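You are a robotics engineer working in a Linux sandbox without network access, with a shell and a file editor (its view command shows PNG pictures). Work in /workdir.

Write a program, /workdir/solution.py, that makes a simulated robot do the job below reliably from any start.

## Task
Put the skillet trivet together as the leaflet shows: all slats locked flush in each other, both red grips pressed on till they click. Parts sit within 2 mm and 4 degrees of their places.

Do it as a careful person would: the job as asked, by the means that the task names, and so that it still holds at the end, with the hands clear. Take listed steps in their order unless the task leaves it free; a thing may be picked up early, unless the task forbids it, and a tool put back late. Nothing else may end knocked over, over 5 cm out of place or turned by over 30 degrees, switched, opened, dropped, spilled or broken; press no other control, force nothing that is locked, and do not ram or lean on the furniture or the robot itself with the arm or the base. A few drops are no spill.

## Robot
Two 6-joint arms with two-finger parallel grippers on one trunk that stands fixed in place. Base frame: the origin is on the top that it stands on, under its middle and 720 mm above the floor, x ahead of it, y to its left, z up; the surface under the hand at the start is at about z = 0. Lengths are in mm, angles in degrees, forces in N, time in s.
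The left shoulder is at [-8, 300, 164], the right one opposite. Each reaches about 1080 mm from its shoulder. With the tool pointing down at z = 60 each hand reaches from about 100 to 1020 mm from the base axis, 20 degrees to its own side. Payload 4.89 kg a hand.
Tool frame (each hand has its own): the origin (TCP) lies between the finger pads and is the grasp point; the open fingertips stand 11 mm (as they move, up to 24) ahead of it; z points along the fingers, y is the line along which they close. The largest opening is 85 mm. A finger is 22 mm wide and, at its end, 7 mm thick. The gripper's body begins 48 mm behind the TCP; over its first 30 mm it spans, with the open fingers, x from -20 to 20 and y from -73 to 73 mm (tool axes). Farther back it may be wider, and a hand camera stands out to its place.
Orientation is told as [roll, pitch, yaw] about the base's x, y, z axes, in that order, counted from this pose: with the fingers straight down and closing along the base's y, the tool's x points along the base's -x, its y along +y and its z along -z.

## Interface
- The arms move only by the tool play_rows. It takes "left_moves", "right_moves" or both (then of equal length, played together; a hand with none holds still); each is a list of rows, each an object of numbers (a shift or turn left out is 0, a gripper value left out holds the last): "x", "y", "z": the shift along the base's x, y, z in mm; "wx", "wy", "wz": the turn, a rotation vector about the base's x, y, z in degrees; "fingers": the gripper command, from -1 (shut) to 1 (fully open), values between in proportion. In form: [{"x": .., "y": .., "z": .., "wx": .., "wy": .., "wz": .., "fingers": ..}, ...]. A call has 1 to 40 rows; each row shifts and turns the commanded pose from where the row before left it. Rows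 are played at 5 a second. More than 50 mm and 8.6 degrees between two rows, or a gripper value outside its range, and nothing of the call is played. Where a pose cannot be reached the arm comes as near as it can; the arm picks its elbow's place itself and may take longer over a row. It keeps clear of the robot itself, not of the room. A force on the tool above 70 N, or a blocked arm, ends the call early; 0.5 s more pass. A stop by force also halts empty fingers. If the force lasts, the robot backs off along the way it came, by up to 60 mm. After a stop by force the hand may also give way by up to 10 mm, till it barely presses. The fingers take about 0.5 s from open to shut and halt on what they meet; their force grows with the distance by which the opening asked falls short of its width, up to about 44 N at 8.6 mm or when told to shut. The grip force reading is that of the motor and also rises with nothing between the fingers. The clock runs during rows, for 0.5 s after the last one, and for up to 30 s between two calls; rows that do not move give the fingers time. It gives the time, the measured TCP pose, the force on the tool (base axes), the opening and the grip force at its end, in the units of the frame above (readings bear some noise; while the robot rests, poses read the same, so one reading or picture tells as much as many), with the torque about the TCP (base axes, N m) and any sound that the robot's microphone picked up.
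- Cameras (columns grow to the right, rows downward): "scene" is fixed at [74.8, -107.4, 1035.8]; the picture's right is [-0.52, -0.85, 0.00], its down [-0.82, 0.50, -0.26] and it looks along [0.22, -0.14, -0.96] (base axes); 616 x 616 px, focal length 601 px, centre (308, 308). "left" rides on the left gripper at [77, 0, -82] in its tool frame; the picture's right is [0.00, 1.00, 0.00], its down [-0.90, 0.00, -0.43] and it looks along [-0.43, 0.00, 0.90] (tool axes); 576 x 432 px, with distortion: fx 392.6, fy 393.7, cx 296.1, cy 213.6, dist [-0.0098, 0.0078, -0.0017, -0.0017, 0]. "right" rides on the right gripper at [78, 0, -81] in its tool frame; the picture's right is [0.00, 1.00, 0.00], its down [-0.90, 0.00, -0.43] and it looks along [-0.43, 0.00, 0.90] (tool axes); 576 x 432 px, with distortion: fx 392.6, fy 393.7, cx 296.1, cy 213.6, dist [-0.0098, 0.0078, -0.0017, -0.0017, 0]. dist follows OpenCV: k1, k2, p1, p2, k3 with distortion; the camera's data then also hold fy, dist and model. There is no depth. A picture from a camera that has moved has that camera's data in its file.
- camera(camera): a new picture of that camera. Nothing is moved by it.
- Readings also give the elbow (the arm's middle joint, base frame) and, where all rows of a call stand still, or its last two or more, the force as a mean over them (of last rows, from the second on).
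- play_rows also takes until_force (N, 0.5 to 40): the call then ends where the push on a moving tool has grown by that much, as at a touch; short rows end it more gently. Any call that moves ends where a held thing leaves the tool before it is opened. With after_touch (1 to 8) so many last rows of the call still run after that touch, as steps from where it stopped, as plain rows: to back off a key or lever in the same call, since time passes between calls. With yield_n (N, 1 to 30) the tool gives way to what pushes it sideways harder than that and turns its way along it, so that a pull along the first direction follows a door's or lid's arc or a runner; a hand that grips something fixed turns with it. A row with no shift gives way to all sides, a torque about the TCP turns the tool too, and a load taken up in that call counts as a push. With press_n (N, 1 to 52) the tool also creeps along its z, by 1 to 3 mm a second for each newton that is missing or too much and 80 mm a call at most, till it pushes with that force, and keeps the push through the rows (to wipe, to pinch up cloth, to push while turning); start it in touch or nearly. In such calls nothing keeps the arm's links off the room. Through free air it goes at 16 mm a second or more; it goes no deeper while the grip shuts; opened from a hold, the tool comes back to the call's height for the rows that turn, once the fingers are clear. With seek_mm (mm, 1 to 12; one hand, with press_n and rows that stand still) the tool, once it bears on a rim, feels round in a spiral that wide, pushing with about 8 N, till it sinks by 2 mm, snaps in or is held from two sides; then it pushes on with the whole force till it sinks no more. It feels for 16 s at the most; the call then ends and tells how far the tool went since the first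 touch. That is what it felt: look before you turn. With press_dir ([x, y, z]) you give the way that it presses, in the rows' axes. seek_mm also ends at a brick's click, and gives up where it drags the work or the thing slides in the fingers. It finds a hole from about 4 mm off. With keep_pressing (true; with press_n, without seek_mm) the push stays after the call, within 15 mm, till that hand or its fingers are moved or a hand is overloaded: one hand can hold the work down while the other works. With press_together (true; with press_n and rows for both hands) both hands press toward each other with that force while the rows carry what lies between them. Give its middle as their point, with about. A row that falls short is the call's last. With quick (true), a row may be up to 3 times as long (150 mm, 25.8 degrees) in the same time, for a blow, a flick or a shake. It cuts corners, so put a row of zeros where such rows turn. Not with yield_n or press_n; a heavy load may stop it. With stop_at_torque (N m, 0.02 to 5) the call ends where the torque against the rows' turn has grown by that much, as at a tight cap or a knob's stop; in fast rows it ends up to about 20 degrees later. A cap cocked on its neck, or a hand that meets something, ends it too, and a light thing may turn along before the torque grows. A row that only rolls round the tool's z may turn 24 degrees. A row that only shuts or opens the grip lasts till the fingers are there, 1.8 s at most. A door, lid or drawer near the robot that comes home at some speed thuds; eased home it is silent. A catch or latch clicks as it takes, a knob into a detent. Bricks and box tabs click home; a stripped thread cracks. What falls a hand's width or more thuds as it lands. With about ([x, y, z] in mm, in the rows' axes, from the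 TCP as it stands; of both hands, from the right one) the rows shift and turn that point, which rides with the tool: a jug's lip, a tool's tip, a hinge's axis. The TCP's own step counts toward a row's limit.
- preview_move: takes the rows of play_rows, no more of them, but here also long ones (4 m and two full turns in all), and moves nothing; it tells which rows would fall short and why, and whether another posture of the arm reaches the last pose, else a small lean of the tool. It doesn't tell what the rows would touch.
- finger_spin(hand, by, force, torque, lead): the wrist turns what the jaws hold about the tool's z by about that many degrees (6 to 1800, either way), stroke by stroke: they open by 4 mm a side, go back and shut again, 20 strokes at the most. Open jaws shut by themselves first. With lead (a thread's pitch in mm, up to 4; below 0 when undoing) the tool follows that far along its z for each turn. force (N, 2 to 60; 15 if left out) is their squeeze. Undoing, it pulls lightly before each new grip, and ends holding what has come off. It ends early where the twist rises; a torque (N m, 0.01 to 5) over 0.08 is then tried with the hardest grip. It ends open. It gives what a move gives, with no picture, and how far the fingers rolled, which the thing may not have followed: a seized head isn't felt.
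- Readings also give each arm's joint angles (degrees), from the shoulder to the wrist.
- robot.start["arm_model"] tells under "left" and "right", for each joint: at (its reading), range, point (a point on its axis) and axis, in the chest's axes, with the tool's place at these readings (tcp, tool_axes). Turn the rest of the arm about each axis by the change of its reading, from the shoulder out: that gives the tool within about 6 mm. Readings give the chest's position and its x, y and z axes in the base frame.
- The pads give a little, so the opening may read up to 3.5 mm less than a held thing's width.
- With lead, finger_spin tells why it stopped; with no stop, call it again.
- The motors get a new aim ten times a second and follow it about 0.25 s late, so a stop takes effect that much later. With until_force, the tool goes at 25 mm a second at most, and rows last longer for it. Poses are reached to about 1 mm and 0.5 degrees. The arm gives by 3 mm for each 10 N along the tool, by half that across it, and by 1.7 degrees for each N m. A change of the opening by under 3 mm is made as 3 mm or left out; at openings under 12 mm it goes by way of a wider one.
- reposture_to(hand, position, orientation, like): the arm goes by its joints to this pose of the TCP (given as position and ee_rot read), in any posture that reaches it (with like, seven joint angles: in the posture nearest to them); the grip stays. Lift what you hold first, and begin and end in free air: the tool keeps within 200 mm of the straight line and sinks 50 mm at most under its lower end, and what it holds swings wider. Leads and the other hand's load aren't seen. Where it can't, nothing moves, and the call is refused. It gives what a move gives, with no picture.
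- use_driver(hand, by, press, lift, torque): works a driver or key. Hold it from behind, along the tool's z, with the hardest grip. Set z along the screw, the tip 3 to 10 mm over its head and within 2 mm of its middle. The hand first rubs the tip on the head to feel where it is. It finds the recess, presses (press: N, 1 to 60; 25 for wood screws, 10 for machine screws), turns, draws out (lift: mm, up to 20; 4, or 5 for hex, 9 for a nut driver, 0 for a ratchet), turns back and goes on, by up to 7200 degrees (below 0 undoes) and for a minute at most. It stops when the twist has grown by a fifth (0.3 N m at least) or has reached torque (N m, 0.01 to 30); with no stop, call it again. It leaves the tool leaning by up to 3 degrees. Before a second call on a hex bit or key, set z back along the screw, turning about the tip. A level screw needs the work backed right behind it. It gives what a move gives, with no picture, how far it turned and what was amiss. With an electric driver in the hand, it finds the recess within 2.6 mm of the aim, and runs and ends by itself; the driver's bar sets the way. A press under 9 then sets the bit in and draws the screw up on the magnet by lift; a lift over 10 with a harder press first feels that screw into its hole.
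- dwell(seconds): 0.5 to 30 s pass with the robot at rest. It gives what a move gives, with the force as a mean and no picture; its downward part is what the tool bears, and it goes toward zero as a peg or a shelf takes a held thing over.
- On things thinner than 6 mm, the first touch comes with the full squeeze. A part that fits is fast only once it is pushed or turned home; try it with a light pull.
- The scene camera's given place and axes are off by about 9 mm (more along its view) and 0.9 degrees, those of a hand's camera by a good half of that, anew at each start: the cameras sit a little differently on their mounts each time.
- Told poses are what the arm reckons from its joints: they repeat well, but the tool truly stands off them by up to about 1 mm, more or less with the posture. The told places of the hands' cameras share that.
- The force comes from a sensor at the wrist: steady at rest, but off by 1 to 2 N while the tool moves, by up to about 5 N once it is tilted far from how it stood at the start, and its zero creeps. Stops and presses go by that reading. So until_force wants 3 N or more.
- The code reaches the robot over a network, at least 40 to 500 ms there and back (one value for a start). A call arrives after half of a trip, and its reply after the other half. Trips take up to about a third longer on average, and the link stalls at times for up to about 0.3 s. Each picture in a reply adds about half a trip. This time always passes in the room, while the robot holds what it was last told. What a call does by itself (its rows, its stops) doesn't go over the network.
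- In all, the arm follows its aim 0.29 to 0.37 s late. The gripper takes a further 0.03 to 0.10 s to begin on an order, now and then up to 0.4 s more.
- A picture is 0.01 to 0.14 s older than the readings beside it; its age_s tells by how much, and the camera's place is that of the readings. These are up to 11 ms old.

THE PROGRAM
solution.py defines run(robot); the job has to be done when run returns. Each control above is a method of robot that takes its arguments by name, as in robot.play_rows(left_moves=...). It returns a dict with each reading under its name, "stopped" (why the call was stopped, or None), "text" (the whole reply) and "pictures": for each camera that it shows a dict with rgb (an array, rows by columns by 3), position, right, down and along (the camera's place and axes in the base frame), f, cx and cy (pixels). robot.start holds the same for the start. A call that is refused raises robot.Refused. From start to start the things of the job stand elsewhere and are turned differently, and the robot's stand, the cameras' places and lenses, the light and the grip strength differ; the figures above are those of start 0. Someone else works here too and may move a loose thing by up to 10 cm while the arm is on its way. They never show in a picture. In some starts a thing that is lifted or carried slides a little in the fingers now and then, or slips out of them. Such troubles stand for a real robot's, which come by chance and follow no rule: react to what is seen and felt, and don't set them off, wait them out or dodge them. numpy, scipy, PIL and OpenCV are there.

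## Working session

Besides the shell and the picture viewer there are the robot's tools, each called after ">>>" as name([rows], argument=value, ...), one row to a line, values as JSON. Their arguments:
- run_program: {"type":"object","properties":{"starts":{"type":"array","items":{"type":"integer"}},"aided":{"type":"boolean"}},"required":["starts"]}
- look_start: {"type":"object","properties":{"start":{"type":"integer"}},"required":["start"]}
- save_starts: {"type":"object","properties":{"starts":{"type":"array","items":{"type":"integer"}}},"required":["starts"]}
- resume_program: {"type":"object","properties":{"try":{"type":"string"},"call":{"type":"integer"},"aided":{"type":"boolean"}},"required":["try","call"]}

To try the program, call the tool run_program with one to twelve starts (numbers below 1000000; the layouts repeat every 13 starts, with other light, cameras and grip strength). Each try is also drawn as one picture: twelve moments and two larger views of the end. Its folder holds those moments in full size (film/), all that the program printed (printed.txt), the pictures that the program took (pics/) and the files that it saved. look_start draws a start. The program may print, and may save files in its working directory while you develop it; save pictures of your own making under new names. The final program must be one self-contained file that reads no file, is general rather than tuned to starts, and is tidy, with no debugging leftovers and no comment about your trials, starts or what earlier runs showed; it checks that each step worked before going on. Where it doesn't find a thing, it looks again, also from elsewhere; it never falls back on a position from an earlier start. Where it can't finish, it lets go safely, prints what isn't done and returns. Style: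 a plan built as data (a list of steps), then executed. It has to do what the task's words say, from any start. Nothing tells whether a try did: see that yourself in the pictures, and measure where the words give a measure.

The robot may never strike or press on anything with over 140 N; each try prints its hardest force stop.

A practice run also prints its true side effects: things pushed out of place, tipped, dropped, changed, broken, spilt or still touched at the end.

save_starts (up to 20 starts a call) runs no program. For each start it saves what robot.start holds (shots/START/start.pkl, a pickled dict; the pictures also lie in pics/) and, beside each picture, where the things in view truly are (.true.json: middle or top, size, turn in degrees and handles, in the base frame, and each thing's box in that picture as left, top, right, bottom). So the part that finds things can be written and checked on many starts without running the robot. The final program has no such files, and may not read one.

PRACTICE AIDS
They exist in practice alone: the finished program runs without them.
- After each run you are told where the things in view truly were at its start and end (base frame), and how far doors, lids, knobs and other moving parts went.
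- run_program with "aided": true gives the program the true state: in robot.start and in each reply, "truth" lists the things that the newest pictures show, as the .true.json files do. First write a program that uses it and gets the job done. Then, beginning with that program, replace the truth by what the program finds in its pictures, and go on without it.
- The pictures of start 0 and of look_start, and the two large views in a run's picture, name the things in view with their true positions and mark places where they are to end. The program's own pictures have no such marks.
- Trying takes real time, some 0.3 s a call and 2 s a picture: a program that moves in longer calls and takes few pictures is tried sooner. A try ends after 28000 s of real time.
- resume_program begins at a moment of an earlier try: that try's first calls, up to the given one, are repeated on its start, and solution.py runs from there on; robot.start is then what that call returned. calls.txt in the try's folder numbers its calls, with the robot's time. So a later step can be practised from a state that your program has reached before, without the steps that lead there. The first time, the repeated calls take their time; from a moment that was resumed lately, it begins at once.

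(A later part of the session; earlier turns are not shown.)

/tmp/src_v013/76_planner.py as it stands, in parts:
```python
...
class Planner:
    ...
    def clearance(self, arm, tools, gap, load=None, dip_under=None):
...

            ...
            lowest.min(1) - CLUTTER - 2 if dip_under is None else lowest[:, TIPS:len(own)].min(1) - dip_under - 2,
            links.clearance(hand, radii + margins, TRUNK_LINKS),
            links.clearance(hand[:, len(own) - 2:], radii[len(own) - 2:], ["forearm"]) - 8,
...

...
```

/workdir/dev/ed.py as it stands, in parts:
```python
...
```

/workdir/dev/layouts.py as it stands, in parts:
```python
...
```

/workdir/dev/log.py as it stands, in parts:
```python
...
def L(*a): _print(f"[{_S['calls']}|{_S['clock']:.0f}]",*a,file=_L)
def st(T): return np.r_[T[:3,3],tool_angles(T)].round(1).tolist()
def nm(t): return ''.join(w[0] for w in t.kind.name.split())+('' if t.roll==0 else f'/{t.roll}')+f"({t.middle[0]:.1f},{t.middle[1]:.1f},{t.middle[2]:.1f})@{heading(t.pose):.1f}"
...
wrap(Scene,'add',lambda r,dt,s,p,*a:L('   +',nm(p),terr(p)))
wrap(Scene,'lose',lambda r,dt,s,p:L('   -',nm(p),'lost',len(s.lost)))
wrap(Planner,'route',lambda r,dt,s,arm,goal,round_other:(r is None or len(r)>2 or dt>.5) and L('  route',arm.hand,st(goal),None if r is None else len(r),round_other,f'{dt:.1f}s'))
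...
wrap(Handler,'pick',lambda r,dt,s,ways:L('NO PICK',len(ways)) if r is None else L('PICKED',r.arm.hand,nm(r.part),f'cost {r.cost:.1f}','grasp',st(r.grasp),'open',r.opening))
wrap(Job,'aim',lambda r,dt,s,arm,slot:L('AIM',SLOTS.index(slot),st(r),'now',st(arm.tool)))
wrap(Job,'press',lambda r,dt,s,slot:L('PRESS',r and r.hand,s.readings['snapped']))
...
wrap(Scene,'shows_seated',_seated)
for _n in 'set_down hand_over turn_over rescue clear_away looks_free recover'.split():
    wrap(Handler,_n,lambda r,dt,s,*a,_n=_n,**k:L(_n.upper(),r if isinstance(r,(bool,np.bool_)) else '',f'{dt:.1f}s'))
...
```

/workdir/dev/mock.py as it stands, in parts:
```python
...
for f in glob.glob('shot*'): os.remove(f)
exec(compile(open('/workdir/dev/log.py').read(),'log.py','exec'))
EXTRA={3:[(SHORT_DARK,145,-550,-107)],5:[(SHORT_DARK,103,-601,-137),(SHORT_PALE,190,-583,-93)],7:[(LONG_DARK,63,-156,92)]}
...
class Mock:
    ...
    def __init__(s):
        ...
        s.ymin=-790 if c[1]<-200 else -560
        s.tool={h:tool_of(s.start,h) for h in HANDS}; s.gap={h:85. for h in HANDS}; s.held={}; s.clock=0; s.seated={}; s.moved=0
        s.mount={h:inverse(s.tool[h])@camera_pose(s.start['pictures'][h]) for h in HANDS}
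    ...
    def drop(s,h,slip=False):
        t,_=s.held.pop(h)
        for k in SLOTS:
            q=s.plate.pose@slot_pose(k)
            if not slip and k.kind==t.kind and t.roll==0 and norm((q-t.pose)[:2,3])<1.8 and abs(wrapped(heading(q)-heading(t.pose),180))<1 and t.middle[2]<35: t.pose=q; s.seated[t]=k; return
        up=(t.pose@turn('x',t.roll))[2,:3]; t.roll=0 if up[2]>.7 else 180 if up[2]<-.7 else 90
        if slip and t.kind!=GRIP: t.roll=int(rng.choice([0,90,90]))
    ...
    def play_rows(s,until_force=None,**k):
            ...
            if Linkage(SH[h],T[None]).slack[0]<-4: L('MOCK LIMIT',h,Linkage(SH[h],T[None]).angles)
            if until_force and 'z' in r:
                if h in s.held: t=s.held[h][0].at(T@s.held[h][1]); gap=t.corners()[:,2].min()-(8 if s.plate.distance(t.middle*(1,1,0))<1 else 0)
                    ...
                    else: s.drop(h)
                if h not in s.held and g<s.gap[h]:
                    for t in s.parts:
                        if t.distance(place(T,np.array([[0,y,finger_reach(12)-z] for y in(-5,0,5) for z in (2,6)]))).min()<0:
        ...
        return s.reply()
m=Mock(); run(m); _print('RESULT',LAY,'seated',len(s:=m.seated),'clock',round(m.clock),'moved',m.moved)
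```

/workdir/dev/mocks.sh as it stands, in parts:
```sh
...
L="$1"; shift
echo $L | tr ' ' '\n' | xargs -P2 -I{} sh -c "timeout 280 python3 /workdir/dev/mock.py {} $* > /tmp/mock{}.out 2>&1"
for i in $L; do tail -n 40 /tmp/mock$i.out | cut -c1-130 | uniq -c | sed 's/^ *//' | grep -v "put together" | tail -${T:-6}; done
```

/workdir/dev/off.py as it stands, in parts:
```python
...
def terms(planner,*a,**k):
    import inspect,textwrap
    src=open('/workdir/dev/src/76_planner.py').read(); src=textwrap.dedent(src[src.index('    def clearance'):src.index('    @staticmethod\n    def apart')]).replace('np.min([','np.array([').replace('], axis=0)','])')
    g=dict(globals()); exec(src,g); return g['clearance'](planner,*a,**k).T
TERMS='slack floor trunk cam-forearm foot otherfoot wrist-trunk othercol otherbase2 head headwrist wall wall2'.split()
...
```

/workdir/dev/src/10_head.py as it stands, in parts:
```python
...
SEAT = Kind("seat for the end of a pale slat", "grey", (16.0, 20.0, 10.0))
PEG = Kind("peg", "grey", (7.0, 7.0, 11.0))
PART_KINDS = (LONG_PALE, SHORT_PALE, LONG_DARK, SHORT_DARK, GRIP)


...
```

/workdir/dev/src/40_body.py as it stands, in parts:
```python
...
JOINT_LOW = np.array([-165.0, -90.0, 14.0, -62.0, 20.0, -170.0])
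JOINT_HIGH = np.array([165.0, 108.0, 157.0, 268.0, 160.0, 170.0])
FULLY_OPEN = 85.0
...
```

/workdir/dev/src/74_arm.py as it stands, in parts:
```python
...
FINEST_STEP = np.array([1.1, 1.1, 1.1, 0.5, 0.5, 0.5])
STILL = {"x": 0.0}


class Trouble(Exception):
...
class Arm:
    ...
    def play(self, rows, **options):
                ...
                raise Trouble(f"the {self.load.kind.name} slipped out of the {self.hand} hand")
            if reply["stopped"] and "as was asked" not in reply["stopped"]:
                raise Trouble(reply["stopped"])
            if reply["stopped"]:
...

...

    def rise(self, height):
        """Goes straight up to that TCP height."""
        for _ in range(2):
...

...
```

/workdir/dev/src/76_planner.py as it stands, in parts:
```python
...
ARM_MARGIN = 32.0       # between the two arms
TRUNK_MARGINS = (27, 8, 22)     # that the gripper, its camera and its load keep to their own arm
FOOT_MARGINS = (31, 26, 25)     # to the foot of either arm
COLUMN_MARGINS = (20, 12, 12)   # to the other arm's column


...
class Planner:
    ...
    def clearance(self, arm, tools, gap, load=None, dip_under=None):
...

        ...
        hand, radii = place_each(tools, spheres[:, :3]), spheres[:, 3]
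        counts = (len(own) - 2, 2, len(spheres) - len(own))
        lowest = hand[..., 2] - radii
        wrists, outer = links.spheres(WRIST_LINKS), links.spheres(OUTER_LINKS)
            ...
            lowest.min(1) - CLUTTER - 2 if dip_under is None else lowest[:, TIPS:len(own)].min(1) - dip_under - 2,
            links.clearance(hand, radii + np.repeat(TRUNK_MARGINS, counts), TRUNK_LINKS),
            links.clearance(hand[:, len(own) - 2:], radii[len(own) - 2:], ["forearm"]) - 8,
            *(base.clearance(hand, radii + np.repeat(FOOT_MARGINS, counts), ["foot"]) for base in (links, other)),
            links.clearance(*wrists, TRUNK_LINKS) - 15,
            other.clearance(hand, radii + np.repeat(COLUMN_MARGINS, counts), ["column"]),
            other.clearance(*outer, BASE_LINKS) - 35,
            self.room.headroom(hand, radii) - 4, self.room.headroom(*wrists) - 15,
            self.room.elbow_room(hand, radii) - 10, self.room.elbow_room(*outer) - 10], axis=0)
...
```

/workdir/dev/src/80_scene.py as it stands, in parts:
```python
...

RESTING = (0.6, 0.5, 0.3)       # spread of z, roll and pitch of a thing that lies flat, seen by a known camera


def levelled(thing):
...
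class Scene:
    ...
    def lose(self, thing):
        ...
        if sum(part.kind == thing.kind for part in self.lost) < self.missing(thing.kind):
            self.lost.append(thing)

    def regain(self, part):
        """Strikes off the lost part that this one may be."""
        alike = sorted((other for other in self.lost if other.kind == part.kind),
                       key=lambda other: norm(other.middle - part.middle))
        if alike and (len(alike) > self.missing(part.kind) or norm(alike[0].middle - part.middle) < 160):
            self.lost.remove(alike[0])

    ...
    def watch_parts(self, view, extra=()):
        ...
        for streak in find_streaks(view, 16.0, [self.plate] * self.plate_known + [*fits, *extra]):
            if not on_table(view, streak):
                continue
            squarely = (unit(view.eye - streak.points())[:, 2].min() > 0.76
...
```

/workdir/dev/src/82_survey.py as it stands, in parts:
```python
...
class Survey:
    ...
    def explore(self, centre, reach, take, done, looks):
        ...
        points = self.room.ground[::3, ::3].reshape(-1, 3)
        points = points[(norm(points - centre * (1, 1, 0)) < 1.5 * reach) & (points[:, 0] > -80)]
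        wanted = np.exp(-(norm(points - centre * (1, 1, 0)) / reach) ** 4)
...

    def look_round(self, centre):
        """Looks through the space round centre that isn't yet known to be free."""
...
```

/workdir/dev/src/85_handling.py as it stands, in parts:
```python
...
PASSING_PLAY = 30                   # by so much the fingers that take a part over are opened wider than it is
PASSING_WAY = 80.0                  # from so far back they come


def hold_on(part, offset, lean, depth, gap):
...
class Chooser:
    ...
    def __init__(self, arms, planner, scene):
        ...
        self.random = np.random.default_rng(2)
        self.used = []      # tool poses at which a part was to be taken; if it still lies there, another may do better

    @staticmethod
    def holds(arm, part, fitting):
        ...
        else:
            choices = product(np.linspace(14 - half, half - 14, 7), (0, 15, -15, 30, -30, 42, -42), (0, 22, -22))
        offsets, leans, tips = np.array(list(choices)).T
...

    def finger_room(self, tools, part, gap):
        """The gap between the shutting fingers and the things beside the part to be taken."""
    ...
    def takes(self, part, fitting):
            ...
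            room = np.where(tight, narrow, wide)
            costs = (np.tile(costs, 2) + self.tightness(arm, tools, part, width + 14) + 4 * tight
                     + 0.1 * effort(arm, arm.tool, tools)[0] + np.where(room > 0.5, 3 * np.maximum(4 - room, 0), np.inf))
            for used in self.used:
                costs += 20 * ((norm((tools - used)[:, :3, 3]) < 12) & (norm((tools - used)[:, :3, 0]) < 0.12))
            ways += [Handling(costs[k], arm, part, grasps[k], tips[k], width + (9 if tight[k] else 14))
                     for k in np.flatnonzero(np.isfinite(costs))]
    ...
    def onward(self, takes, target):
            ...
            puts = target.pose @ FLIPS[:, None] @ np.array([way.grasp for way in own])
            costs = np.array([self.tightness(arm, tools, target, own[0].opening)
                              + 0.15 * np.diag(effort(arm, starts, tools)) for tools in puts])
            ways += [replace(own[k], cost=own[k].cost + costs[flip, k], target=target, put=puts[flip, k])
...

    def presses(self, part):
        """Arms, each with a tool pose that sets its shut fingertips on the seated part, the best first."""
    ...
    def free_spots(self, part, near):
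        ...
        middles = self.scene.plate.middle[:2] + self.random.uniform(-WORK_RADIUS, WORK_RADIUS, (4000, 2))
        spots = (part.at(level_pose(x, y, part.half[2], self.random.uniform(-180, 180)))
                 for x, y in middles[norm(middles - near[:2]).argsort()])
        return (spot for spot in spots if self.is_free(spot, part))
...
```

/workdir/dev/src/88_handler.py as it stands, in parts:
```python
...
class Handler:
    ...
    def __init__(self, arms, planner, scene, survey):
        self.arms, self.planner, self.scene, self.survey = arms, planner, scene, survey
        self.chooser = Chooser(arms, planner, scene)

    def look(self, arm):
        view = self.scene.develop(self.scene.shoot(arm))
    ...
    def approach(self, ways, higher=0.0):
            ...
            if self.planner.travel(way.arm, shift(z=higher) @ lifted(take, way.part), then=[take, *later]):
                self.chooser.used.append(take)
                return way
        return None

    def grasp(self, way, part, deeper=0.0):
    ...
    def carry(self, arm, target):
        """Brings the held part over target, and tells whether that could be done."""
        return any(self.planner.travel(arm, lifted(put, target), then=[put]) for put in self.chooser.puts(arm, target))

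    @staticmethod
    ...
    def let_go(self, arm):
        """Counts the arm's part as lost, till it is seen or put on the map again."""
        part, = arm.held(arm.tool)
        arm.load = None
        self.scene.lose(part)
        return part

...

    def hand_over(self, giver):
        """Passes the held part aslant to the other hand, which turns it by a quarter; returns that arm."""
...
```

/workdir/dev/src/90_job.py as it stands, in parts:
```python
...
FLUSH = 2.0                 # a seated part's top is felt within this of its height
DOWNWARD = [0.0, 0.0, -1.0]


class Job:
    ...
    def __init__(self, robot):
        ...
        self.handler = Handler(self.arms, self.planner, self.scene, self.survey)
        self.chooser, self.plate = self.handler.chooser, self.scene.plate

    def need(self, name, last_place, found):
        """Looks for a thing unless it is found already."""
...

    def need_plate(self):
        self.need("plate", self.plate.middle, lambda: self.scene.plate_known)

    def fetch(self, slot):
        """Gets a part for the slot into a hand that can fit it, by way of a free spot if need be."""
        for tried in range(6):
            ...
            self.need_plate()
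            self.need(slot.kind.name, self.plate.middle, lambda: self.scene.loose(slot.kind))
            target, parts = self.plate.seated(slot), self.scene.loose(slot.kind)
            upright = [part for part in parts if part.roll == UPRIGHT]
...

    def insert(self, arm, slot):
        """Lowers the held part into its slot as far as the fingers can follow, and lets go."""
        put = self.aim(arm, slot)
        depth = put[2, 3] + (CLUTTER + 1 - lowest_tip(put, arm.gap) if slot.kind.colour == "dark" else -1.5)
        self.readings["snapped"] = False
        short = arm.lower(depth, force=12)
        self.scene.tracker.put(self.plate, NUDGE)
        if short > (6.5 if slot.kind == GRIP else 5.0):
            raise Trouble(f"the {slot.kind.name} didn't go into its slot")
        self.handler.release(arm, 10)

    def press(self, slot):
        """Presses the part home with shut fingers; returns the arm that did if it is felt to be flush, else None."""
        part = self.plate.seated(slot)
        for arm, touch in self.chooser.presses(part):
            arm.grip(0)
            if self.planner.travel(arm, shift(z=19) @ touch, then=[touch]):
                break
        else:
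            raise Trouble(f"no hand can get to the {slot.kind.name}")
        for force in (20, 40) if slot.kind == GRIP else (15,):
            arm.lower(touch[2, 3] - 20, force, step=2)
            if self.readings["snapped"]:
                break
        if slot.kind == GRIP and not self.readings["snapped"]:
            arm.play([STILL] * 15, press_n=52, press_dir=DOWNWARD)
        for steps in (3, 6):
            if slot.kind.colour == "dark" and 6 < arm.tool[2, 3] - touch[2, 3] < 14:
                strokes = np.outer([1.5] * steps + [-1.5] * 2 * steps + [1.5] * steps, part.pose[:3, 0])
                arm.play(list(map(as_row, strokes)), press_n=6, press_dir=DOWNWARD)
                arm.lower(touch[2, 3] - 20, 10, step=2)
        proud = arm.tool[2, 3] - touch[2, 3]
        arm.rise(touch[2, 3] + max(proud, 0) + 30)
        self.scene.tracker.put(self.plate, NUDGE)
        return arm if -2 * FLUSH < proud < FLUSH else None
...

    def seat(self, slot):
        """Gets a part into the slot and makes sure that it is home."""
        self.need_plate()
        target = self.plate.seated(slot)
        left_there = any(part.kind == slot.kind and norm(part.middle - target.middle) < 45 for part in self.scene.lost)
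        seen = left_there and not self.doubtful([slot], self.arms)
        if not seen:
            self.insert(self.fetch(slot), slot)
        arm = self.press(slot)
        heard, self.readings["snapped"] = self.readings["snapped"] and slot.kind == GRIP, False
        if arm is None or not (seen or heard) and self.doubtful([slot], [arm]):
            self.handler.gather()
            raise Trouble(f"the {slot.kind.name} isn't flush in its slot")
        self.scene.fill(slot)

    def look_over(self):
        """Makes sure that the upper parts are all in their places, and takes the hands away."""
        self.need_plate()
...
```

```bash
cd /workdir; cat > /tmp/t2.py <<'E'
import os; os.environ['OMP_NUM_THREADS']='1'
exec(open('/workdir/dev/off.py').read())
j=loadjob('/workdir/runs/013_start6/survey.pkl')
p=min(j.scene.parts,key=lambda p:norm(p.middle[:2]-[52,-571])); print(p.pose[:3,3],heading(p.pose))
ch=j.chooser
for arm in j.arms:
    holds,tips,costs=ch.holds(arm,p,False); grasps=(FLIPS[:,None]@holds).reshape(-1,4,4); tp=np.tile([tipped(p,d) for d in tips],(2,1,1)); tools=p.pose@tp@grasps
    T=np.minimum(terms(j.planner,arm,tools,26,dip_under=22),terms(j.planner,arm,lifted(tools,p),26,dip_under=22)); room=ch.finger_room(tools,p,21)
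    for k in np.argsort(-T.min(1))[:14]:
        o=np.argsort(T[k])[:3]; print(arm.hand,tools[k][:3,3].round(),tool_angles(tools[k]).round(),'room',room[k].round(),[(TERMS[i],round(T[k,i])) for i in o])
E
python3 /tmp/t2.py; grep -n "sds(5[0-9]\.[0-9],-57" runs/013_start6/log.txt | head; grep -c . runs/013_start6/log.txt
```

```text
[  52.23 -570.82   11.  ] 31.504697427571447
left [ 120. -540.   35.] [ -29.  -38. -130.] room 10.0 [('slack', -14), ('otherfoot', -11), ('floor', -5)]
left [  86. -561.   35.] [ -29.  -38. -130.] room 10.0 [('slack', -14), ('wall2', -9), ('otherfoot', -6)]
left [  86. -561.   35.] [29. 38. 50.] room 10.0 [('slack', -14), ('wall2', -9), ('otherfoot', -6)]
left [ 117. -542.   36.] [ -25.  -28. -136.] room 10.0 [('slack', -14), ('otherfoot', -9), ('wall2', -7)]
left [ 117. -542.   36.] [25. 28. 44.] room 10.0 [('slack', -14), ('otherfoot', -9), ('wall2', -7)]
left [ 120. -540.   35.] [29. 38. 50.] room 10.0 [('slack', -14), ('otherfoot', -11), ('floor', -2)]
left [ 103. -551.   35.] [ -29.  -38. -130.] room 10.0 [('slack', -14), ('otherfoot', -10), ('floor', -5)]
left [ 103. -551.   35.] [29. 38. 50.] room 10.0 [('slack', -14), ('otherfoot', -10), ('floor', -2)]
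left [ 100. -553.   36.] [25. 28. 44.] room 10.0 [('wall2', -15), ('slack', -14), ('otherfoot', -7)]
left [ 100. -553.   36.] [ -25.  -28. -136.] room 10.0 [('wall2', -15), ('slack', -14), ('otherfoot', -7)]
left [  69. -572.   35.] [ -29.  -38. -130.] room 10.0 [('wall2', -17), ('slack', -14), ('floor', -5)]
left [  69. -572.   35.] [29. 38. 50.] room 10.0 [('wall2', -17), ('slack', -14), ('floor', -2)]
left [  83. -563.   36.] [25. 28. 44.] room 10.0 [('wall2', -24), ('slack', -14), ('otherfoot', -1)]
left [  83. -563.   36.] [ -25.  -28. -136.] room 10.0 [('wall2', -24), ('slack', -14), ('otherfoot', -1)]
right [  87. -561.   36.] [ 23. -14.  26.] room 10.0 [('slack', 1), ('floor', 3), ('foot', 5)]
right [  23. -599.   34.] [ -22.    0. -148.] room 10.0 [('wall2', 0), ('slack', 0), ('floor', 2)]
right [  23. -599.   34.] [22.  0. 32.] room 10.0 [('wall2', 0), ('slack', 0), ('floor', 2)]
right [  40. -589.   34.] [ -22.    0. -148.] room 10.0 [('slack', -1), ('floor', 2), ('trunk', 11)]
right [  40. -589.   34.] [22.  0. 32.] room 10.0 [('slack', -1), ('floor', 2), ('wall2', 11)]
right [  57. -578.   34.] [ -22.    0. -148.] room 10.0 [('slack', -2), ('trunk', 2), ('floor', 2)]
right [  57. -578.   34.] [22.  0. 32.] room 10.0 [('slack', -2), ('floor', 2), ('foot', 19)]
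right [  74. -568.   34.] [22.  0. 32.] room 10.0 [('slack', -2), ('floor', 2), ('foot', 9)]
right [  91. -557.   34.] [22.  0. 32.] room 10.0 [('slack', -2), ('foot', 0), ('floor', 2)]
right [ 104. -550.   36.] [ 23. -14.  26.] room 10.0 [('trunk', -3), ('foot', -2), ('slack', 1)]
right [  70. -571.   36.] [ -23.   14. -154.] room 10.0 [('wall2', -3), ('trunk', 0), ('slack', 2)]
right [  70. -571.   36.] [ 23. -14.  26.] room 10.0 [('wall2', -3), ('slack', 2), ('floor', 3)]
right [  96. -555.   36.] [ -23.  -14. -143.] room 10.0 [('slack', -5), ('foot', -3), ('trunk', 1)]
right [  96. -555.   36.] [23. 14. 37.] room 10.0 [('slack', -5), ('foot', -3), ('trunk', 1)]
81:[63|110]    + sds(53.0,-571.2,11.0)@31.3 err[0.0, -0.2, -0.7]
718:[453|792] STAGING sds(52.2,-570.9,11.0)@31.5 [('right', 62, 'sds(312.6,-553.0,11.0)@145.4'), ('right', 62, 'sds(303.7,-561.4,11.0)@165.3')] 0.6s
730:[463|810]    - sds(52.2,-570.9,11.0)@31.5 lost 1
734:[466|816] PICKED right sds(52.2,-570.9,11.0)@31.5 cost 62.1 grasp [34.8, 0.0, 25.2, 0.0, -15.0, 0.0] open 26
884
```

```bash
cd /workdir; cat > /tmp/t2.py <<'E'
import os; os.environ['OMP_NUM_THREADS']='1'
exec(open('/workdir/dev/off.py').read())
rng=np.random.default_rng(0)
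for lay in (6,9):
    j=loadjob(f'/workdir/runs/013_start{lay}/survey.pkl'); j.scene.parts=[]; ch=j.chooser; bad=[]; n=0; few=0
    while n<150:
        k=[SHORT_DARK,LONG_PALE,GRIP][n%3]; r=rng.uniform(100,260); a=rng.uniform(-np.pi,np.pi); xy=np.array([60+r*np.cos(a),-420+r*np.sin(a)])
        p=Thing(k,level_pose(*xy,k.size[2]/2,rng.uniform(0,180)))
        if p.corners()[:,0].min()<-90 or p.distance(np.array([[60,-420,10.]]))[0]<90 or j.plate.distance(p.top()*(1,1,0)).min()<20: continue
        n+=1; t=ch.takes(p,False); few+=len(t)<4
        if not t: bad.append((k.name[:7],round(r),round(np.degrees(a)),round(wrapped(heading(p.pose)-np.degrees(a),180))))
    print(lay,len(bad),few,bad)
E
time python3 /tmp/t2.py
```

```text
6 24 39 [('red gri', 242, -98, 30), ('short d', 227, -97, -74), ('red gri', 132, 159, 87), ('red gri', 112, -9, 86), ('short d', 251, -108, 20), ('red gri', 193, -111, -73), ('long pa', 259, -85, 54), ('red gri', 185, -98, 58), ('short d', 123, -175, 73), ('long pa', 120, -152, 69), ('red gri', 127, 111, 73), ('red gri', 120, 125, -79), ('red gri', 224, -109, -18), ('long pa', 195, -105, 35), ('short d', 199, -110, 54), ('red gri', 129, 98, 85), ('short d', 190, -111, 69), ('red gri', 188, -117, 7), ('long pa', 107, 167, -73), ('red gri', 112, 66, 78), ('short d', 122, -139, 53), ('red gri', 105, -132, -78), ('short d', 100, 140, -80), ('red gri', 231, -91, 66)]
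9 9 16 [('long pa', 108, -100, -65), ('short d', 102, -130, -84), ('long pa', 123, -110, -67), ('red gri', 108, -172, -85), ('red gri', 110, 150, 80), ('red gri', 115, -57, -90), ('short d', 122, -178, 85), ('short d', 105, 158, -76), ('short d', 105, 139, -87)]
real	0m34.187s
user	0m33.740s
sys	0m0.333s
```

```bash
cd /workdir; cat > /tmp/t2.py <<'E'
import os; os.environ['OMP_NUM_THREADS']='1'
exec(open('/workdir/dev/off.py').read())
rng=np.random.default_rng(0)
from collections import Counter
def allT(j,p,leans,tips):
    out=[]
    ch=np.array(list(product(np.linspace(14-p.half[0],p.half[0]-14,7),leans,tips)))
    holds=np.array([hold_on(p,o,l,12 if t else 2*p.half[2]-4.5,2*p.half[1]) for o,l,t in ch]); grasps=(FLIPS[:,None]@holds).reshape(-1,4,4); tp=np.tile([tipped(p,d) for d in ch[:,2]],(2,1,1)); tools=p.pose@tp@grasps
    for arm in j.arms:
        T=np.minimum(terms(j.planner,arm,tools,round(2*p.half[1]+14),dip_under=22),terms(j.planner,arm,lifted(tools,p),26,dip_under=22)); out.append(T)
    return np.concatenate(out),np.tile(ch,(4,1))
for lay in (6,9):
    j=loadjob(f'/workdir/runs/013_start{lay}/survey.pkl'); j.scene.parts=[]; ch=j.chooser; bad=[]; n=0; few=0
    while n<150:
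        k=[SHORT_DARK,LONG_PALE,GRIP][n%3]; r=rng.uniform(100,260); a=rng.uniform(-np.pi,np.pi); xy=np.array([60+r*np.cos(a),-420+r*np.sin(a)])
        p=Thing(k,level_pose(*xy,k.size[2]/2,rng.uniform(0,180)))
        if p.corners()[:,0].min()<-90 or p.distance(np.array([[60,-420,10.]]))[0]<90 or j.plate.distance(p.top()*(1,1,0)).min()<20: continue
        n+=1
        if ch.takes(p,False): continue
        T,c=allT(j,p,(0,15,-15,30,-30,42,-42),(0,22,-22)); b=T.min(1).argmax(); s=f"{k.name[:7]} r{r:.0f} b{np.degrees(a):.0f} {[(TERMS[i],round(T[b,i])) for i in np.argsort(T[b])[:2]]}"
        T,c=allT(j,p,(0,15,-15,30,-30,42,-42,52,-52),(0,12,-12,22,-22,33,-33)); T[:,1]+=16; b=T.min(1).argmax()
        print(lay,s,'->',c[b].round(),[(TERMS[i],round(T[b,i])) for i in np.argsort(T[b])[:2]])
E
time python3 /tmp/t2.py
```

```text
6 red gri r242 b-98 [('slack', -1), ('wall2', 1)] -> [ 9. 15. 33.] [('slack', 0), ('wall2', 4)]
6 short d r227 b-97 [('slack', 0), ('headwrist', 3)] -> [40. 52. 22.] [('floor', 9), ('slack', 10)]
6 red gri r132 b159 [('otherfoot', -23), ('headwrist', -17)] -> [-17.   0. -12.] [('wall2', -13), ('otherfoot', -13)]
6 red gri r112 b-9 [('otherfoot', -10), ('floor', -4)] -> [26. 42. 33.] [('otherfoot', -7), ('floor', 4)]
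6 short d r251 b-108 [('slack', -4), ('wall2', 2)] -> [20.  0. 12.] [('slack', -2), ('wall2', -1)]
6 red gri r193 b-111 [('wall2', -8), ('floor', -5)] -> [ 26.  52. -22.] [('wall2', 4), ('slack', 5)]
6 long pa r259 b-85 [('slack', -1), ('floor', 2)] -> [ 0. 42. 33.] [('wall', 2), ('cam-forearm', 3)]
6 red gri r185 b-98 [('slack', -1), ('wall2', 3)] -> [26. 42. 22.] [('slack', 6), ('wall2', 12)]
6 short d r123 b-175 [('wrist-trunk', -9), ('slack', -7)] -> [40. 42. 33.] [('slack', -4), ('trunk', 0)]
6 long pa r120 b-152 [('slack', -3), ('floor', -2)] -> [-31. -42.  22.] [('slack', -3), ('foot', -1)]
6 red gri r127 b111 [('otherfoot', -14), ('floor', -4)] -> [ -9.  30. -33.] [('otherfoot', -3), ('headwrist', 1)]
6 red gri r120 b125 [('otherfoot', -11), ('headwrist', -2)] -> [ 26.  52. -12.] [('otherfoot', -1), ('headwrist', 5)]
6 red gri r224 b-109 [('slack', -1), ('wall2', 0)] -> [-17.   0.  22.] [('slack', -1), ('wall2', 0)]
6 long pa r195 b-105 [('slack', 0), ('wall2', 3)] -> [-61.  42.  33.] [('slack', 0), ('wall2', 3)]
6 short d r199 b-110 [('floor', -2), ('slack', -2)] -> [40. 30. 33.] [('slack', 1), ('wall2', 4)]
6 red gri r129 b98 [('otherfoot', -4), ('floor', -4)] -> [ 26.  30. -33.] [('otherfoot', 3), ('floor', 7)]
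6 short d r190 b-111 [('slack', -1), ('floor', 2)] -> [60. 42. 33.] [('slack', 5), ('floor', 5)]
6 red gri r188 b-117 [('wall2', -1), ('slack', -1)] -> [ 0. 15. 12.] [('slack', 0), ('wall2', 5)]
6 long pa r107 b167 [('otherfoot', -7), ('otherbase2', 4)] -> [-92.   0.  12.] [('headwrist', 0), ('otherbase2', 3)]
6 red gri r112 b66 [('otherfoot', -16), ('headwrist', -4)] -> [26.  0. 33.] [('otherfoot', -9), ('floor', 8)]
6 short d r122 b-139 [('slack', -2), ('headwrist', -1)] -> [-40. -30.  12.] [('slack', -2), ('wall2', 7)]
6 red gri r105 b-132 [('foot', -22), ('wall2', -21)] -> [ 26. -15. -33.] [('foot', -15), ('wall2', -13)]
6 short d r100 b140 [('otherfoot', -5), ('floor', -2)] -> [60. 52.  0.] [('headwrist', -2), ('otherfoot', -1)]
6 red gri r231 b-91 [('slack', -1), ('floor', 0)] -> [ 17. -42.  12.] [('slack', 3), ('wall2', 4)]
9 long pa r108 b-100 [('foot', -1), ('slack', 0)] -> [61. 15. 33.] [('headwrist', 5), ('slack', 7)]
9 short d r102 b-130 [('foot', -9), ('floor', -5)] -> [-60. -42. -33.] [('foot', -5), ('floor', 5)]
9 long pa r123 b-110 [('foot', -2), ('floor', 2)] -> [61.  0. 33.] [('slack', 3), ('floor', 9)]
9 red gri r108 b-172 [('foot', -17), ('trunk', -9)] -> [-26. -15. -22.] [('foot', -17), ('trunk', -9)]
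9 red gri r110 b150 [('trunk', -18), ('foot', -13)] -> [ 26.  30. -33.] [('foot', -18), ('headwrist', -14)]
9 red gri r115 b-57 [('foot', -10), ('trunk', -8)] -> [-26. -30.  33.] [('foot', -6), ('trunk', 5)]
9 short d r122 b-178 [('slack', -3), ('foot', -2)] -> [60. 52. 12.] [('slack', 4), ('foot', 10)]
9 short d r105 b158 [('otherfoot', -3), ('floor', 2)] -> [-60. -42.  22.] [('otherfoot', 4), ('wall2', 9)]
9 short d r105 b139 [('floor', -2), ('foot', 1)] -> [ 60.  42. -33.] [('foot', 4), ('floor', 5)]
real	0m47.996s
user	0m47.437s
sys	0m0.423s
```

```bash
cd /workdir; cat > /tmp/e.py <<'E'
exec(open('/workdir/dev/ed.py').read())
sub('76','''TRUNK_MARGINS = (27, 8, 22)     # that the gripper, its camera and its load keep to their own arm
FOOT_MARGINS = (31, 26, 25)     # to the foot of either arm
COLUMN_MARGINS = (20, 12, 12)   # to the other arm's column
''','''FOOT_MARGIN = 26.0      # between a hand with its load and the foot of either arm
''',
'''        counts = (len(own) - 2, 2, len(spheres) - len(own))
''','''        margins = np.repeat((27, 8, 22), (len(own) - 2, 2, len(spheres) - len(own)))    # gripper, camera, load
''',
'radii + np.repeat(TRUNK_MARGINS, counts)','radii + margins',
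'''base.clearance(hand, radii + np.repeat(FOOT_MARGINS, counts), ["foot"]) for''','''base.clearance(hand, radii, ["foot"]) - FOOT_MARGIN for''',
'''            other.clearance(hand, radii + np.repeat(COLUMN_MARGINS, counts), ["column"]),
            other.clearance(*outer, BASE_LINKS) - 35,
''','''            other.clearance(hand, radii, ["column"]) - 17, other.clearance(*outer, BASE_LINKS) - 35,
''')
sub('40','[165.0, 108.0, 157.0,','[165.0, 108.0, 158.0,')
# ---- kit
sub('10','''PEG = Kind("peg", "grey", (7.0, 7.0, 11.0))
''','''PEG = Kind("peg", "grey", (7.0, 7.0, 11.0))
PEG_PAIR = Kind("pair of pegs", "grey", (7.0, 2 * PEG_SIDE + 7.0, 11.0))
''')
# ---- arm
sub('74','''            if reply["stopped"] and "as was asked" not in reply["stopped"]:
''','''            if reply["stopped"] and "as was asked" not in reply["stopped"] and "seek_mm" not in options:
''',
'''STILL = {"x": 0.0}
''','''STILL = {"x": 0.0}
DOWNWARD = [0.0, 0.0, -1.0]
''',
'''    def rise(self, height):
''','''    def find_way_down(self, height, force, allowed):
        """Goes down like lower, feeling round if it is held up early; tells whether it ends low enough."""
        if self.lower(height, force) > allowed:
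            self.play([STILL, STILL], press_n=10, seek_mm=4, press_dir=DOWNWARD)
        return self.tool[2, 3] - height <= allowed

    def rise(self, height):
''')
# ---- scene
sub('80','''RESTING = (0.6, 0.5, 0.3)       # spread of z, roll and pitch of a thing that lies flat, seen by a known camera
''','''RESTING = (0.6, 0.5, 0.3)       # spread of z, roll and pitch of a thing that lies flat, seen by a known camera
REARMOST = -80.0                # the table ends here, behind the arms
''',
'''            self.lost.append(thing)

''','''            self.lost.append(thing)

    def miss(self, part):
        """Counts the part as lost where it is, till it is seen or put on the map again."""
        self.lost = [other for other in self.lost if other.kind != part.kind or norm(other.middle - part.middle) > 45]
        self.lost.append(part)

''',
'''            if not on_table(view, streak):
''','''            if streak.points()[:, 0].mean() < REARMOST or not on_table(view, streak):
''')
sub('82','(points[:, 0] > -80)','(points[:, 0] > REARMOST)')
# ---- chooser
sub('85','''        self.used = []      # tool poses at which a part was to be taken; if it still lies there, another may do better
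''','''        self.used = []      # tool poses that were tried before; where the job is still to do, another may do better
''',
'''choices = product(np.linspace(14 - half, half - 14, 7), (0, 15, -15, 30, -30, 42, -42), (0, 22, -22))''',
'''choices = product(np.linspace(14 - half, half - 14, 7), (0, 15, -15, 30, -30, 42, -42, 52, -52),
                              (0, 12, -12, 22, -22))''',
'''    def finger_room(self''','''    def staleness(self, tools):
        """What it costs that these poses were tried before."""
        return sum(20 * ((norm((tools - used)[:, :3, 3]) < 12) & (norm((tools - used)[:, :3, 0]) < 0.12))
                   for used in self.used)

    def finger_room(self''',
'''            costs = (np.tile(costs, 2) + self.tightness(arm, tools, part, width + 14) + 4 * tight
''','''            costs = (np.tile(costs, 2) + self.tightness(arm, tools, part, width + 14) + self.staleness(tools) + 4 * tight
''',
'''            for used in self.used:
                costs += 20 * ((norm((tools - used)[:, :3, 3]) < 12) & (norm((tools - used)[:, :3, 0]) < 0.12))
''','',
'''            costs = np.array([self.tightness(arm, tools, target, own[0].opening)
''','''            costs = np.array([self.tightness(arm, tools, target, own[0].opening) + self.staleness(tools)
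''',
'''        spots = (part.at(level_pose(x, y, part.half[2], self.random.uniform(-180, 180)))
''','''        roomy = (middles[:, 0] > 130) & (cdist(middles, [arm.shoulder[:2] for arm in self.arms]).min(1) > 200)
        middles = middles[roomy]
        spots = (part.at(level_pose(x, y, part.half[2], self.random.uniform(-180, 180)))
''',
'''    @staticmethod
    def patch(spot):''','''    def access(self, target):
        """With how many holds a part could be fitted at target."""
        body, count = solid_spheres(target), 0
        for arm in self.arms:
            if arm.links(arm.tool).clearance(body[None, :, :3], body[:, 3], ["foot"])[0] < FOOT_MARGIN:
                return 0
            tools = (target.pose @ FLIPS[:, None] @ self.holds(arm, target, fitting=True)[0]).reshape(-1, 4, 4)
            count += np.isfinite(self.tightness(arm, tools, target, 2 * target.half[1] + 14)).sum()
        return count

    def plate_shift(self, slot, drawn):
        """The shift of the plate, which was drawn that far already, that best opens the slot up; it may be none."""
        plate, angles = self.scene.plate, np.radians(np.arange(0, 360, 30))
        offsets = np.concatenate([way * np.c_[np.cos(angles), np.sin(angles), 0 * angles] for way in (20, 30, 40)])
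        rim = place(plate.pose, rim_edges().points + 10 * rim_edges().outward)
        choices = [np.zeros(3)]
        for offset in offsets[norm(offsets + drawn) < FARTHEST_DRAWN]:
            front = (rim + offset)[plate.distance(rim + offset) > 14]
            if self.scene.room.bare(front) and all(other.distance(np.r_[front, front - offset / 2]).min() > 3
                                                   for other in self.scene.parts):
                choices.append(offset)
        return max(choices, key=lambda offset: min(self.access(plate.at(shift(*offset) @ plate.pose).seated(slot)), 9)
                   - norm(offset) / 20)

    def tugs(self, offset):
        """Ways to draw the plate along offset by a pair of its pegs or by the grip on them, the best first."""
        plate, ways = self.scene.plate, []
        for arm, slot in product(self.arms, [slot for slot in SLOTS if slot.kind == GRIP]):
            handle = plate.seated(slot if slot in plate.filled else replace(slot, kind=PEG_PAIR, yaw=0))
            width, leans = round(2 * handle.half[1]), np.array([0, 15, -15])
            grasps = (FLIPS[:, None] @ [hold_on(handle, 0, lean, 8, width) for lean in leans]).reshape(-1, 4, 4)
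            tools = handle.pose @ grasps
            costs = (np.tile(np.abs(leans), 2) + 0.1 * effort(arm, arm.tool, tools)[0] + self.staleness(tools)
                     + sum(self.tightness(arm, shift(*end) @ tools, handle, width + 14) for end in (0 * offset, offset)))
            ways += [Handling(costs[k], arm, handle, grasps[k], np.eye(4), width + 14)
                     for k in np.flatnonzero(np.isfinite(costs))]
        return ways

    @staticmethod
    def patch(spot):''',
'''PASSING_WAY = 80.0                  # from so far back they come
''','''PASSING_WAY = 80.0                  # from so far back they come
FARTHEST_DRAWN = 42.0               # the plate may be drawn so far from its place
''')
# ---- handler
sub('88','''        self.chooser = Chooser(arms, planner, scene)
''','''        self.chooser = Chooser(arms, planner, scene)
        self.drawn = np.zeros(3)        # how far the plate was drawn from its place
''',
'''                self.chooser.used.append(take)
                return way
''','''                self.chooser.used.append(take)
                if way.arm.reaches(take):
                    return way
''',
'''        return any(self.planner.travel(arm, lifted(put, target), then=[put]) for put in self.chooser.puts(arm, target))
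''','''        for put in self.chooser.puts(arm, target):
            if self.planner.travel(arm, lifted(put, target), then=[put]) and arm.reaches(put):
                return True
            self.chooser.used.append(put)
        return False
''',
'''        """Counts the arm's part as lost, till it is seen or put on the map again."""
        part, = arm.held(arm.tool)
        arm.load = None
        self.scene.lose(part)
''','''        part, = arm.held(arm.tool)
        arm.load = None
        self.scene.miss(part)
''',
'''    def hand_over(self, giver):''','''    def open_up(self, slot):
        """Draws the plate a little way off, if the slot lies too near to an arm's base."""
        plate = self.scene.plate
        if self.chooser.access(plate.seated(slot)) >= 4:
            return
        offset = self.chooser.plate_shift(slot, self.drawn)
        way = self.approach(self.chooser.tugs(offset)) if offset.any() else None
        if way is None:
            return
        arm, expected = way.arm, plate.pose
        view, fits = self.look(arm)
        take = self.scene.seen(view, plate) @ inverse(expected) @ way.take(way.part.pose) if plate in fits else None
        if take is None or norm((plate.pose - expected)[:3, 3]) > 10:
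            self.scene.lose(plate)
            raise Trouble("the plate isn't where it lay")
        arm.settle(lifted(take, way.part))
        if arm.lower(take[2, 3], force=8, step=5) > 3:
            raise Trouble(f"the fingers met something beside the {way.part.kind.name}")
        arm.grip(0)
        if abs(arm.gap - 2 * way.part.half[1]) > 3.5:
            raise Trouble(f"the fingers didn't get hold of the {way.part.kind.name}")
        before = arm.tool
        arm.feel(offset, force=30)
        moved = (arm.tool - before)[:3, 3] * (1, 1, 0)
        self.drawn, plate.pose = self.drawn + moved, shift(*moved) @ plate.pose
        self.scene.tracker.put(plate, (3, 3, 2))
        arm.grip(way.opening)
        arm.rise(lifted(take, way.part)[2, 3])

    def hand_over(self, giver):''')
# ---- job
sub('90','''DOWNWARD = [0.0, 0.0, -1.0]
''','''SET_BACK = 6.0              # a dark slat is first stood in the notches this far along from its place
''',
'''        self.chooser, self.plate = self.handler.chooser, self.scene.plate
''','''        self.chooser, self.plate = self.handler.chooser, self.scene.plate
        self.begun = None       # the slot that was last worked on
''',
'''            self.need(slot.kind.name, self.plate.middle, lambda: self.scene.loose(slot.kind))
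''','''            if not self.survey.seek(self.plate.middle, lambda: self.scene.loose(slot.kind)):
                self.scene.miss(self.plate.seated(slot))
                raise Trouble(f"no {slot.kind.name} is to be seen")
            self.handler.open_up(slot)
''')
between('90','    def need(self','    def fetch','''    def need_plate(self):
        if not self.survey.seek(self.plate.middle, lambda: self.scene.plate_known):
            raise Trouble("the plate is nowhere to be seen")

''')
sub('82','''    def look_round(self''','''    def seek(self, last_place, found):
        """Looks for a thing unless it is found already, and tells whether it is then."""
        return found() or self.search_near(last_place, found) or self.search_all(found)

    def look_round(self''')
between('90','    def insert(self','    def press','''    def insert(self, arm, slot):
        """Lowers a pale slat or a grip into its slot, and lets go."""
        put = self.aim(arm, slot)
        self.readings["snapped"] = False
        went_in = arm.find_way_down(put[2, 3] - 1.5, force=12, allowed=6.5 if slot.kind == GRIP else 5.0)
        self.scene.tracker.put(self.plate, NUDGE)
        if not went_in:
            raise Trouble(f"the {slot.kind.name} didn't go into its slot")
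        self.handler.release(arm, 10)

    def cross(self, arm, slot):
        """Fits a dark slat, which the fingers can't follow between the pale ones, and lets go.

        It is stood on its teeth in their notches, taken anew by its very top, and slid along till it drops in.
        """
        target = self.plate.seated(slot)
        base = min((other.shoulder for other in self.arms), key=lambda shoulder: norm(shoulder - target.middle))
        way = np.copysign(1, (target.middle - base) @ target.pose[:3, 0])
        put = self.aim(arm, replace(slot, y=way * SET_BACK))
        on_top = put[2, 3] + CLUTTER - lowest_tip(put, arm.gap)     # the fingertips are level with the pale slats
        self.scene.tracker.put(self.plate, NUDGE)
        if not arm.find_way_down(on_top + 1, force=14, allowed=5.0):
            raise Trouble(f"the {slot.kind.name} didn't go into the notches")
        arm.grip(arm.gap + 7)
        arm.rise(on_top + 5)
        arm.grip(0)
        standing = shift(z=target.half[2]) @ self.plate.seated(replace(slot, y=way * SET_BACK)).pose
        arm.load = arm.load.at(inverse(arm.tool) @ standing)
        arm.play([as_row(-way * SET_BACK / 4 * target.pose[:3, 0])] * 4 + [STILL] * 3, press_n=6, press_dir=DOWNWARD)
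        if arm.tool[2, 3] > on_top + 1 and not arm.find_way_down(on_top - 1, force=12, allowed=3.0):
            raise Trouble(f"the {slot.kind.name} didn't drop into its slot")
        self.handler.release(arm, 10)

''')
between('90','        for steps in (3, 6):','        proud =','')
between('90','    def seat(self','    def look_over','''    def seat(self, slot):
        """Gets a part into the slot, unless an earlier go has left one there, and makes sure that it is home."""
        self.need_plate()
        seen = slot == self.begun and not self.doubtful([slot], self.arms)
        self.begun = slot
        if not seen:
            (self.cross if slot.kind.colour == "dark" else self.insert)(self.fetch(slot), slot)
        arm = self.press(slot)
        heard, self.readings["snapped"] = self.readings["snapped"] and slot.kind == GRIP, False
        if arm is None or not (seen or heard) and self.doubtful([slot], [arm]):
            if seen:
                self.scene.miss(self.plate.seated(slot))
                self.handler.gather()
            raise Trouble(f"the {slot.kind.name} isn't flush in its slot")
        self.scene.fill(slot)

''')
sub('/workdir/dev/log.py',"'set_down hand_over","'open_up set_down hand_over")
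sub('/workdir/dev/log.py',"wrap(Scene,'lose',","wrap(Scene,'miss',lambda r,dt,s,p:L('   miss',nm(p),'lost',len(s.lost)))\nwrap(Chooser,'plate_shift',lambda r,dt,s,*a:L('PLATE_SHIFT',r,f'{dt:.1f}s'))\nwrap(Scene,'lose',")
E
python3 /tmp/e.py; cat > /tmp/t2.py <<'E'
import os; os.environ['OMP_NUM_THREADS']='1'
exec(open('/workdir/dev/off.py').read())
for f in ('013_start8/end.pkl','013_start8/survey.pkl','013_start0/end.pkl','013_start9/survey.pkl'):
    j=loadjob('/workdir/runs/'+f); ch=j.chooser
    print(f,j.plate.middle,len(j.scene.parts),[int(ch.access(j.plate.seated(k))) for k in SLOTS])
    k=min(SLOTS,key=lambda k:ch.access(j.plate.seated(k))); t=time.time(); o=ch.plate_shift(k,np.zeros(3)); print(o,time.time()-t,ch.access(j.plate.at(shift(*o)@j.plate.pose).seated(k)))
    for w in sorted(ch.tugs(o),key=lambda w:w.cost)[:3]: T=w.take(w.part.pose); print('  ',w.arm.hand,round(w.cost),T[:3,3],tool_angles(T),w.opening)
E
python3 /tmp/t2.py; python3 - <<'E'
exec(open('/workdir/dev/off.py').read())
for i in (0,8,9): print([(t['name'],t['centre'],t['size'],t['yaw']) for t in layout(i) if t['name'] not in KN])
E
```

```text
013_start8/end.pkl [ 286.63 -319.92    4.  ] 2 [21, 19, 20, 22, 26, 29, 21, 22, 34, 38, 19, 39, 0, 20]
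[20.  0.  0.] 0.292921781539917 9
   right 1 [ 429.62 -321.64   30.44] [ 0.    0.   -0.69] 71
   left 18 [ 425.63 -321.59   32.63] [ -0.   -15.    -0.69] 71
   right 24 [ 425.63 -321.59   32.63] [ -0.   -15.    -0.69] 71
013_start8/survey.pkl [ 286.77 -319.69    4.  ] 14 [21, 19, 20, 22, 26, 29, 21, 22, 34, 38, 19, 39, 0, 20]
[20.  0.  0.] 0.16881275177001953 9
   right 2 [ 429.76 -321.33   30.44] [ 0.    0.   -0.66] 71
   left 17 [ 425.76 -321.29   32.63] [ -0.   -15.    -0.66] 71
   right 25 [ 425.76 -321.29   32.63] [ -0.   -15.    -0.66] 71
013_start0/end.pkl [ 311.24 -294.59    4.  ] 2 [28, 30, 25, 25, 32, 27, 25, 39, 39, 39, 20, 40, 3, 38]
[20.  0.  0.] 0.4435739517211914 10
   right 2 [ 451.56 -267.03   30.44] [ 0.    0.   11.11] 71
   left 3 [ 451.56 -267.03   30.44] [ 0.    0.   11.11] 71
   left 17 [ 447.64 -267.8    32.63] [  0.   -15.    11.11] 71
013_start9/survey.pkl [ 271.56 -358.43    4.  ] 14 [17, 19, 24, 37, 8, 36, 17, 17, 14, 13, 22, 17, 35, 8]
[0. 0. 0.] 0.1504201889038086 8
   left 1 [ 272.34 -215.43   30.44] [  0.     0.   -90.31] 71
   left 11 [ 272.34 -215.43   30.44] [ 0.    0.   89.69] 71
   right 11 [ 272.34 -215.43   30.44] [  0.     0.   -90.31] 71
[('leaflet', [614.0, -273.0, 133.0], [420.0, 193.0, 265.0], -92.0)]
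[('pillar', [427.0, 170.0, 75.0], [18.0, 18.0, 125.0], -90.0)]
[('pillar', [377.0, 120.0, 75.0], [18.0, 18.0, 125.0], -90.0)]
```

```bash
cd /workdir; cat > /tmp/e.py <<'E'
exec(open('/workdir/dev/ed.py').read())
sub('90','''        self.begun = None       # the slot that was last worked on
''','','''        seen = slot == self.begun and not self.doubtful([slot], self.arms)
        self.begun = slot
''','''        astray = self.scene.lost or self.scene.missing(slot.kind) > 0
        seen = astray and not self.doubtful([slot], self.arms)
''')
sub('/workdir/dev/mock.py',"        up=(t.pose@turn('x',t.roll))[2,:3]","""        for k in SLOTS:
            q=s.plate.pose@slot_pose(k); o=(inverse(q)@t.pose)[:3,3]
            if not slip and k.kind==t.kind and k.kind.colour=='dark' and t.roll==0 and abs(o[0])<9 and abs(o[1])<1.8 and t.middle[2]<38: t.pose=q@shift(o[0],0,11); return
        up=(t.pose@turn('x',t.roll))[2,:3]""",
"            if until_force and 'z' in r:","""            if s.tug==h:
                for u in [s.plate,*s.seated]: u.pose=shift(*d[:2])@u.pose
            if until_force and r.get('z',0)<-.01:""",
"                if h not in s.held and g<s.gap[h]:\n","""                if g>s.gap[h] and s.tug==h: s.tug=None; L('MOCK plate now',nm(s.plate))
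                if h not in s.held and g<s.gap[h]:
                    tip=place(inverse(s.plate.pose)@T,np.array([0,0,finger_reach(30)]))
                    if abs(abs(tip[0])-143)<5 and abs(tip[1])<5 and tip[2]<22 and s.gap[h]>30 and _S.get('tugging'): s.tug=h; s.gap[h]=57 if s.gap[h]>60 else 22; continue
""","s.seated={};","s.seated={}; s.tug=None;",
"m=Mock();","_ou=Handler.open_up\ndef ou(s,slot):\n    _S['tugging']=True\n    try: _ou(s,slot)\n    finally: _S['tugging']=False\nHandler.open_up=ou\nm=Mock();")
sub('/workdir/dev/log.py',"'open_up set_down","'set_down")
E
python3 /tmp/e.py; time T=8 dev/mocks.sh "8 0 9 6"; grep -h "PLATE_SHIFT\|MOCK plate" /tmp/mock[08]/log.txt
```

```text
1     put = self.aim(arm, replace(slot, y=way * SET_BACK))
1   File "log.py", line 28, in g
1     s.delta={h:rng.normal(size=6)*[3,3,3,.4,.4,.4] for h in HANDS}
1                                         ^^^^^^^^^^^^^^^^^^^^^^^^^^
1   File "log.py", line 56, in <lambda>
1     if n@(eye-q[0])>0: F.append((round(q[:,2].mean()),-norm(q.mean(0)-eye),q,np.array(col)*(.55+.45*max(n[2],0))*(.6 if col==COL['
1                                   ^^^^^^^^^^^^^^^^^
1 ValueError: Slot(kind=Kind(name='long dark slat', colour='dark', size=(212.0, 12.0, 22.0)), x=-51.0, y=np.float64(6.0), yaw=90) is
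1     put = self.aim(arm, replace(slot, y=way * SET_BACK))
1   File "log.py", line 28, in g
1     s.delta={h:rng.normal(size=6)*[3,3,3,.4,.4,.4] for h in HANDS}
1                                         ^^^^^^^^^^^^^^^^^^^^^^^^^^
1   File "log.py", line 56, in <lambda>
1     if n@(eye-q[0])>0: F.append((round(q[:,2].mean()),-norm(q.mean(0)-eye),q,np.array(col)*(.55+.45*max(n[2],0))*(.6 if col==COL['
1                                   ^^^^^^^^^^^^^^^^^
1 ValueError: Slot(kind=Kind(name='long dark slat', colour='dark', size=(212.0, 12.0, 22.0)), x=-51.0, y=np.float64(6.0), yaw=90) is
1     put = self.aim(arm, replace(slot, y=way * SET_BACK))
1   File "log.py", line 28, in g
1     s.delta={h:rng.normal(size=6)*[3,3,3,.4,.4,.4] for h in HANDS}
1                                         ^^^^^^^^^^^^^^^^^^^^^^^^^^
1   File "log.py", line 56, in <lambda>
1     if n@(eye-q[0])>0: F.append((round(q[:,2].mean()),-norm(q.mean(0)-eye),q,np.array(col)*(.55+.45*max(n[2],0))*(.6 if col==COL['
1                                   ^^^^^^^^^^^^^^^^^
1 ValueError: Slot(kind=Kind(name='long dark slat', colour='dark', size=(212.0, 12.0, 22.0)), x=-51.0, y=np.float64(6.0), yaw=90) is
1     put = self.aim(arm, replace(slot, y=way * SET_BACK))
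1   File "log.py", line 28, in g
1     s.delta={h:rng.normal(size=6)*[3,3,3,.4,.4,.4] for h in HANDS}
1                                         ^^^^^^^^^^^^^^^^^^^^^^^^^^
1   File "log.py", line 56, in <lambda>
1     if n@(eye-q[0])>0: F.append((round(q[:,2].mean()),-norm(q.mean(0)-eye),q,np.array(col)*(.55+.45*max(n[2],0))*(.6 if col==COL['
1                                   ^^^^^^^^^^^^^^^^^
1 ValueError: Slot(kind=Kind(name='long dark slat', colour='dark', size=(212.0, 12.0, 22.0)), x=-51.0, y=np.float64(-6.0), yaw=90) i
real	2m9.259s
user	4m0.557s
sys	0m5.529s
```

```bash
cd /workdir; sed -i "s/L('AIM',SLOTS.index(slot)/L('AIM',sidx(slot)/" dev/log.py; sed -i "s/^def st(T)/def sidx(k): return SLOTS.index(replace(k,y=0) if k.kind.colour=='dark' else k)\ndef st(T)/" dev/log.py; sed -i "s/SLOTS.index(slot)/sidx(slot)/" dev/inject.py; time T=8 dev/mocks.sh "8 0"; grep -h "PLATE_SHIFT\|MOCK plate" /tmp/mock[08]/log.txt
```

```text
1 RESULT 8 seated 14 clock 725 moved 0
1 RESULT 0 seated 14 clock 716 moved 0
[460|614] PLATE_SHIFT [10.   17.32  0.  ] 0.2s
[468|625] MOCK plate now p(321.0,-277.7,4.0)@11.0
[497|663] PLATE_SHIFT [-10.    17.32   0.  ] 0.2s
[508|678] MOCK plate now p(311.0,-260.4,4.0)@11.0
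[463|619] PLATE_SHIFT [20.  0.  0.] 0.2s
[471|629] MOCK plate now p(307.0,-320.0,4.0)@-1.0
[497|665] PLATE_SHIFT [-10.    17.32   0.  ] 0.2s
[508|681] MOCK plate now p(297.0,-302.7,4.0)@-1.0
real	1m21.428s
user	2m23.707s
sys	0m3.217s
```

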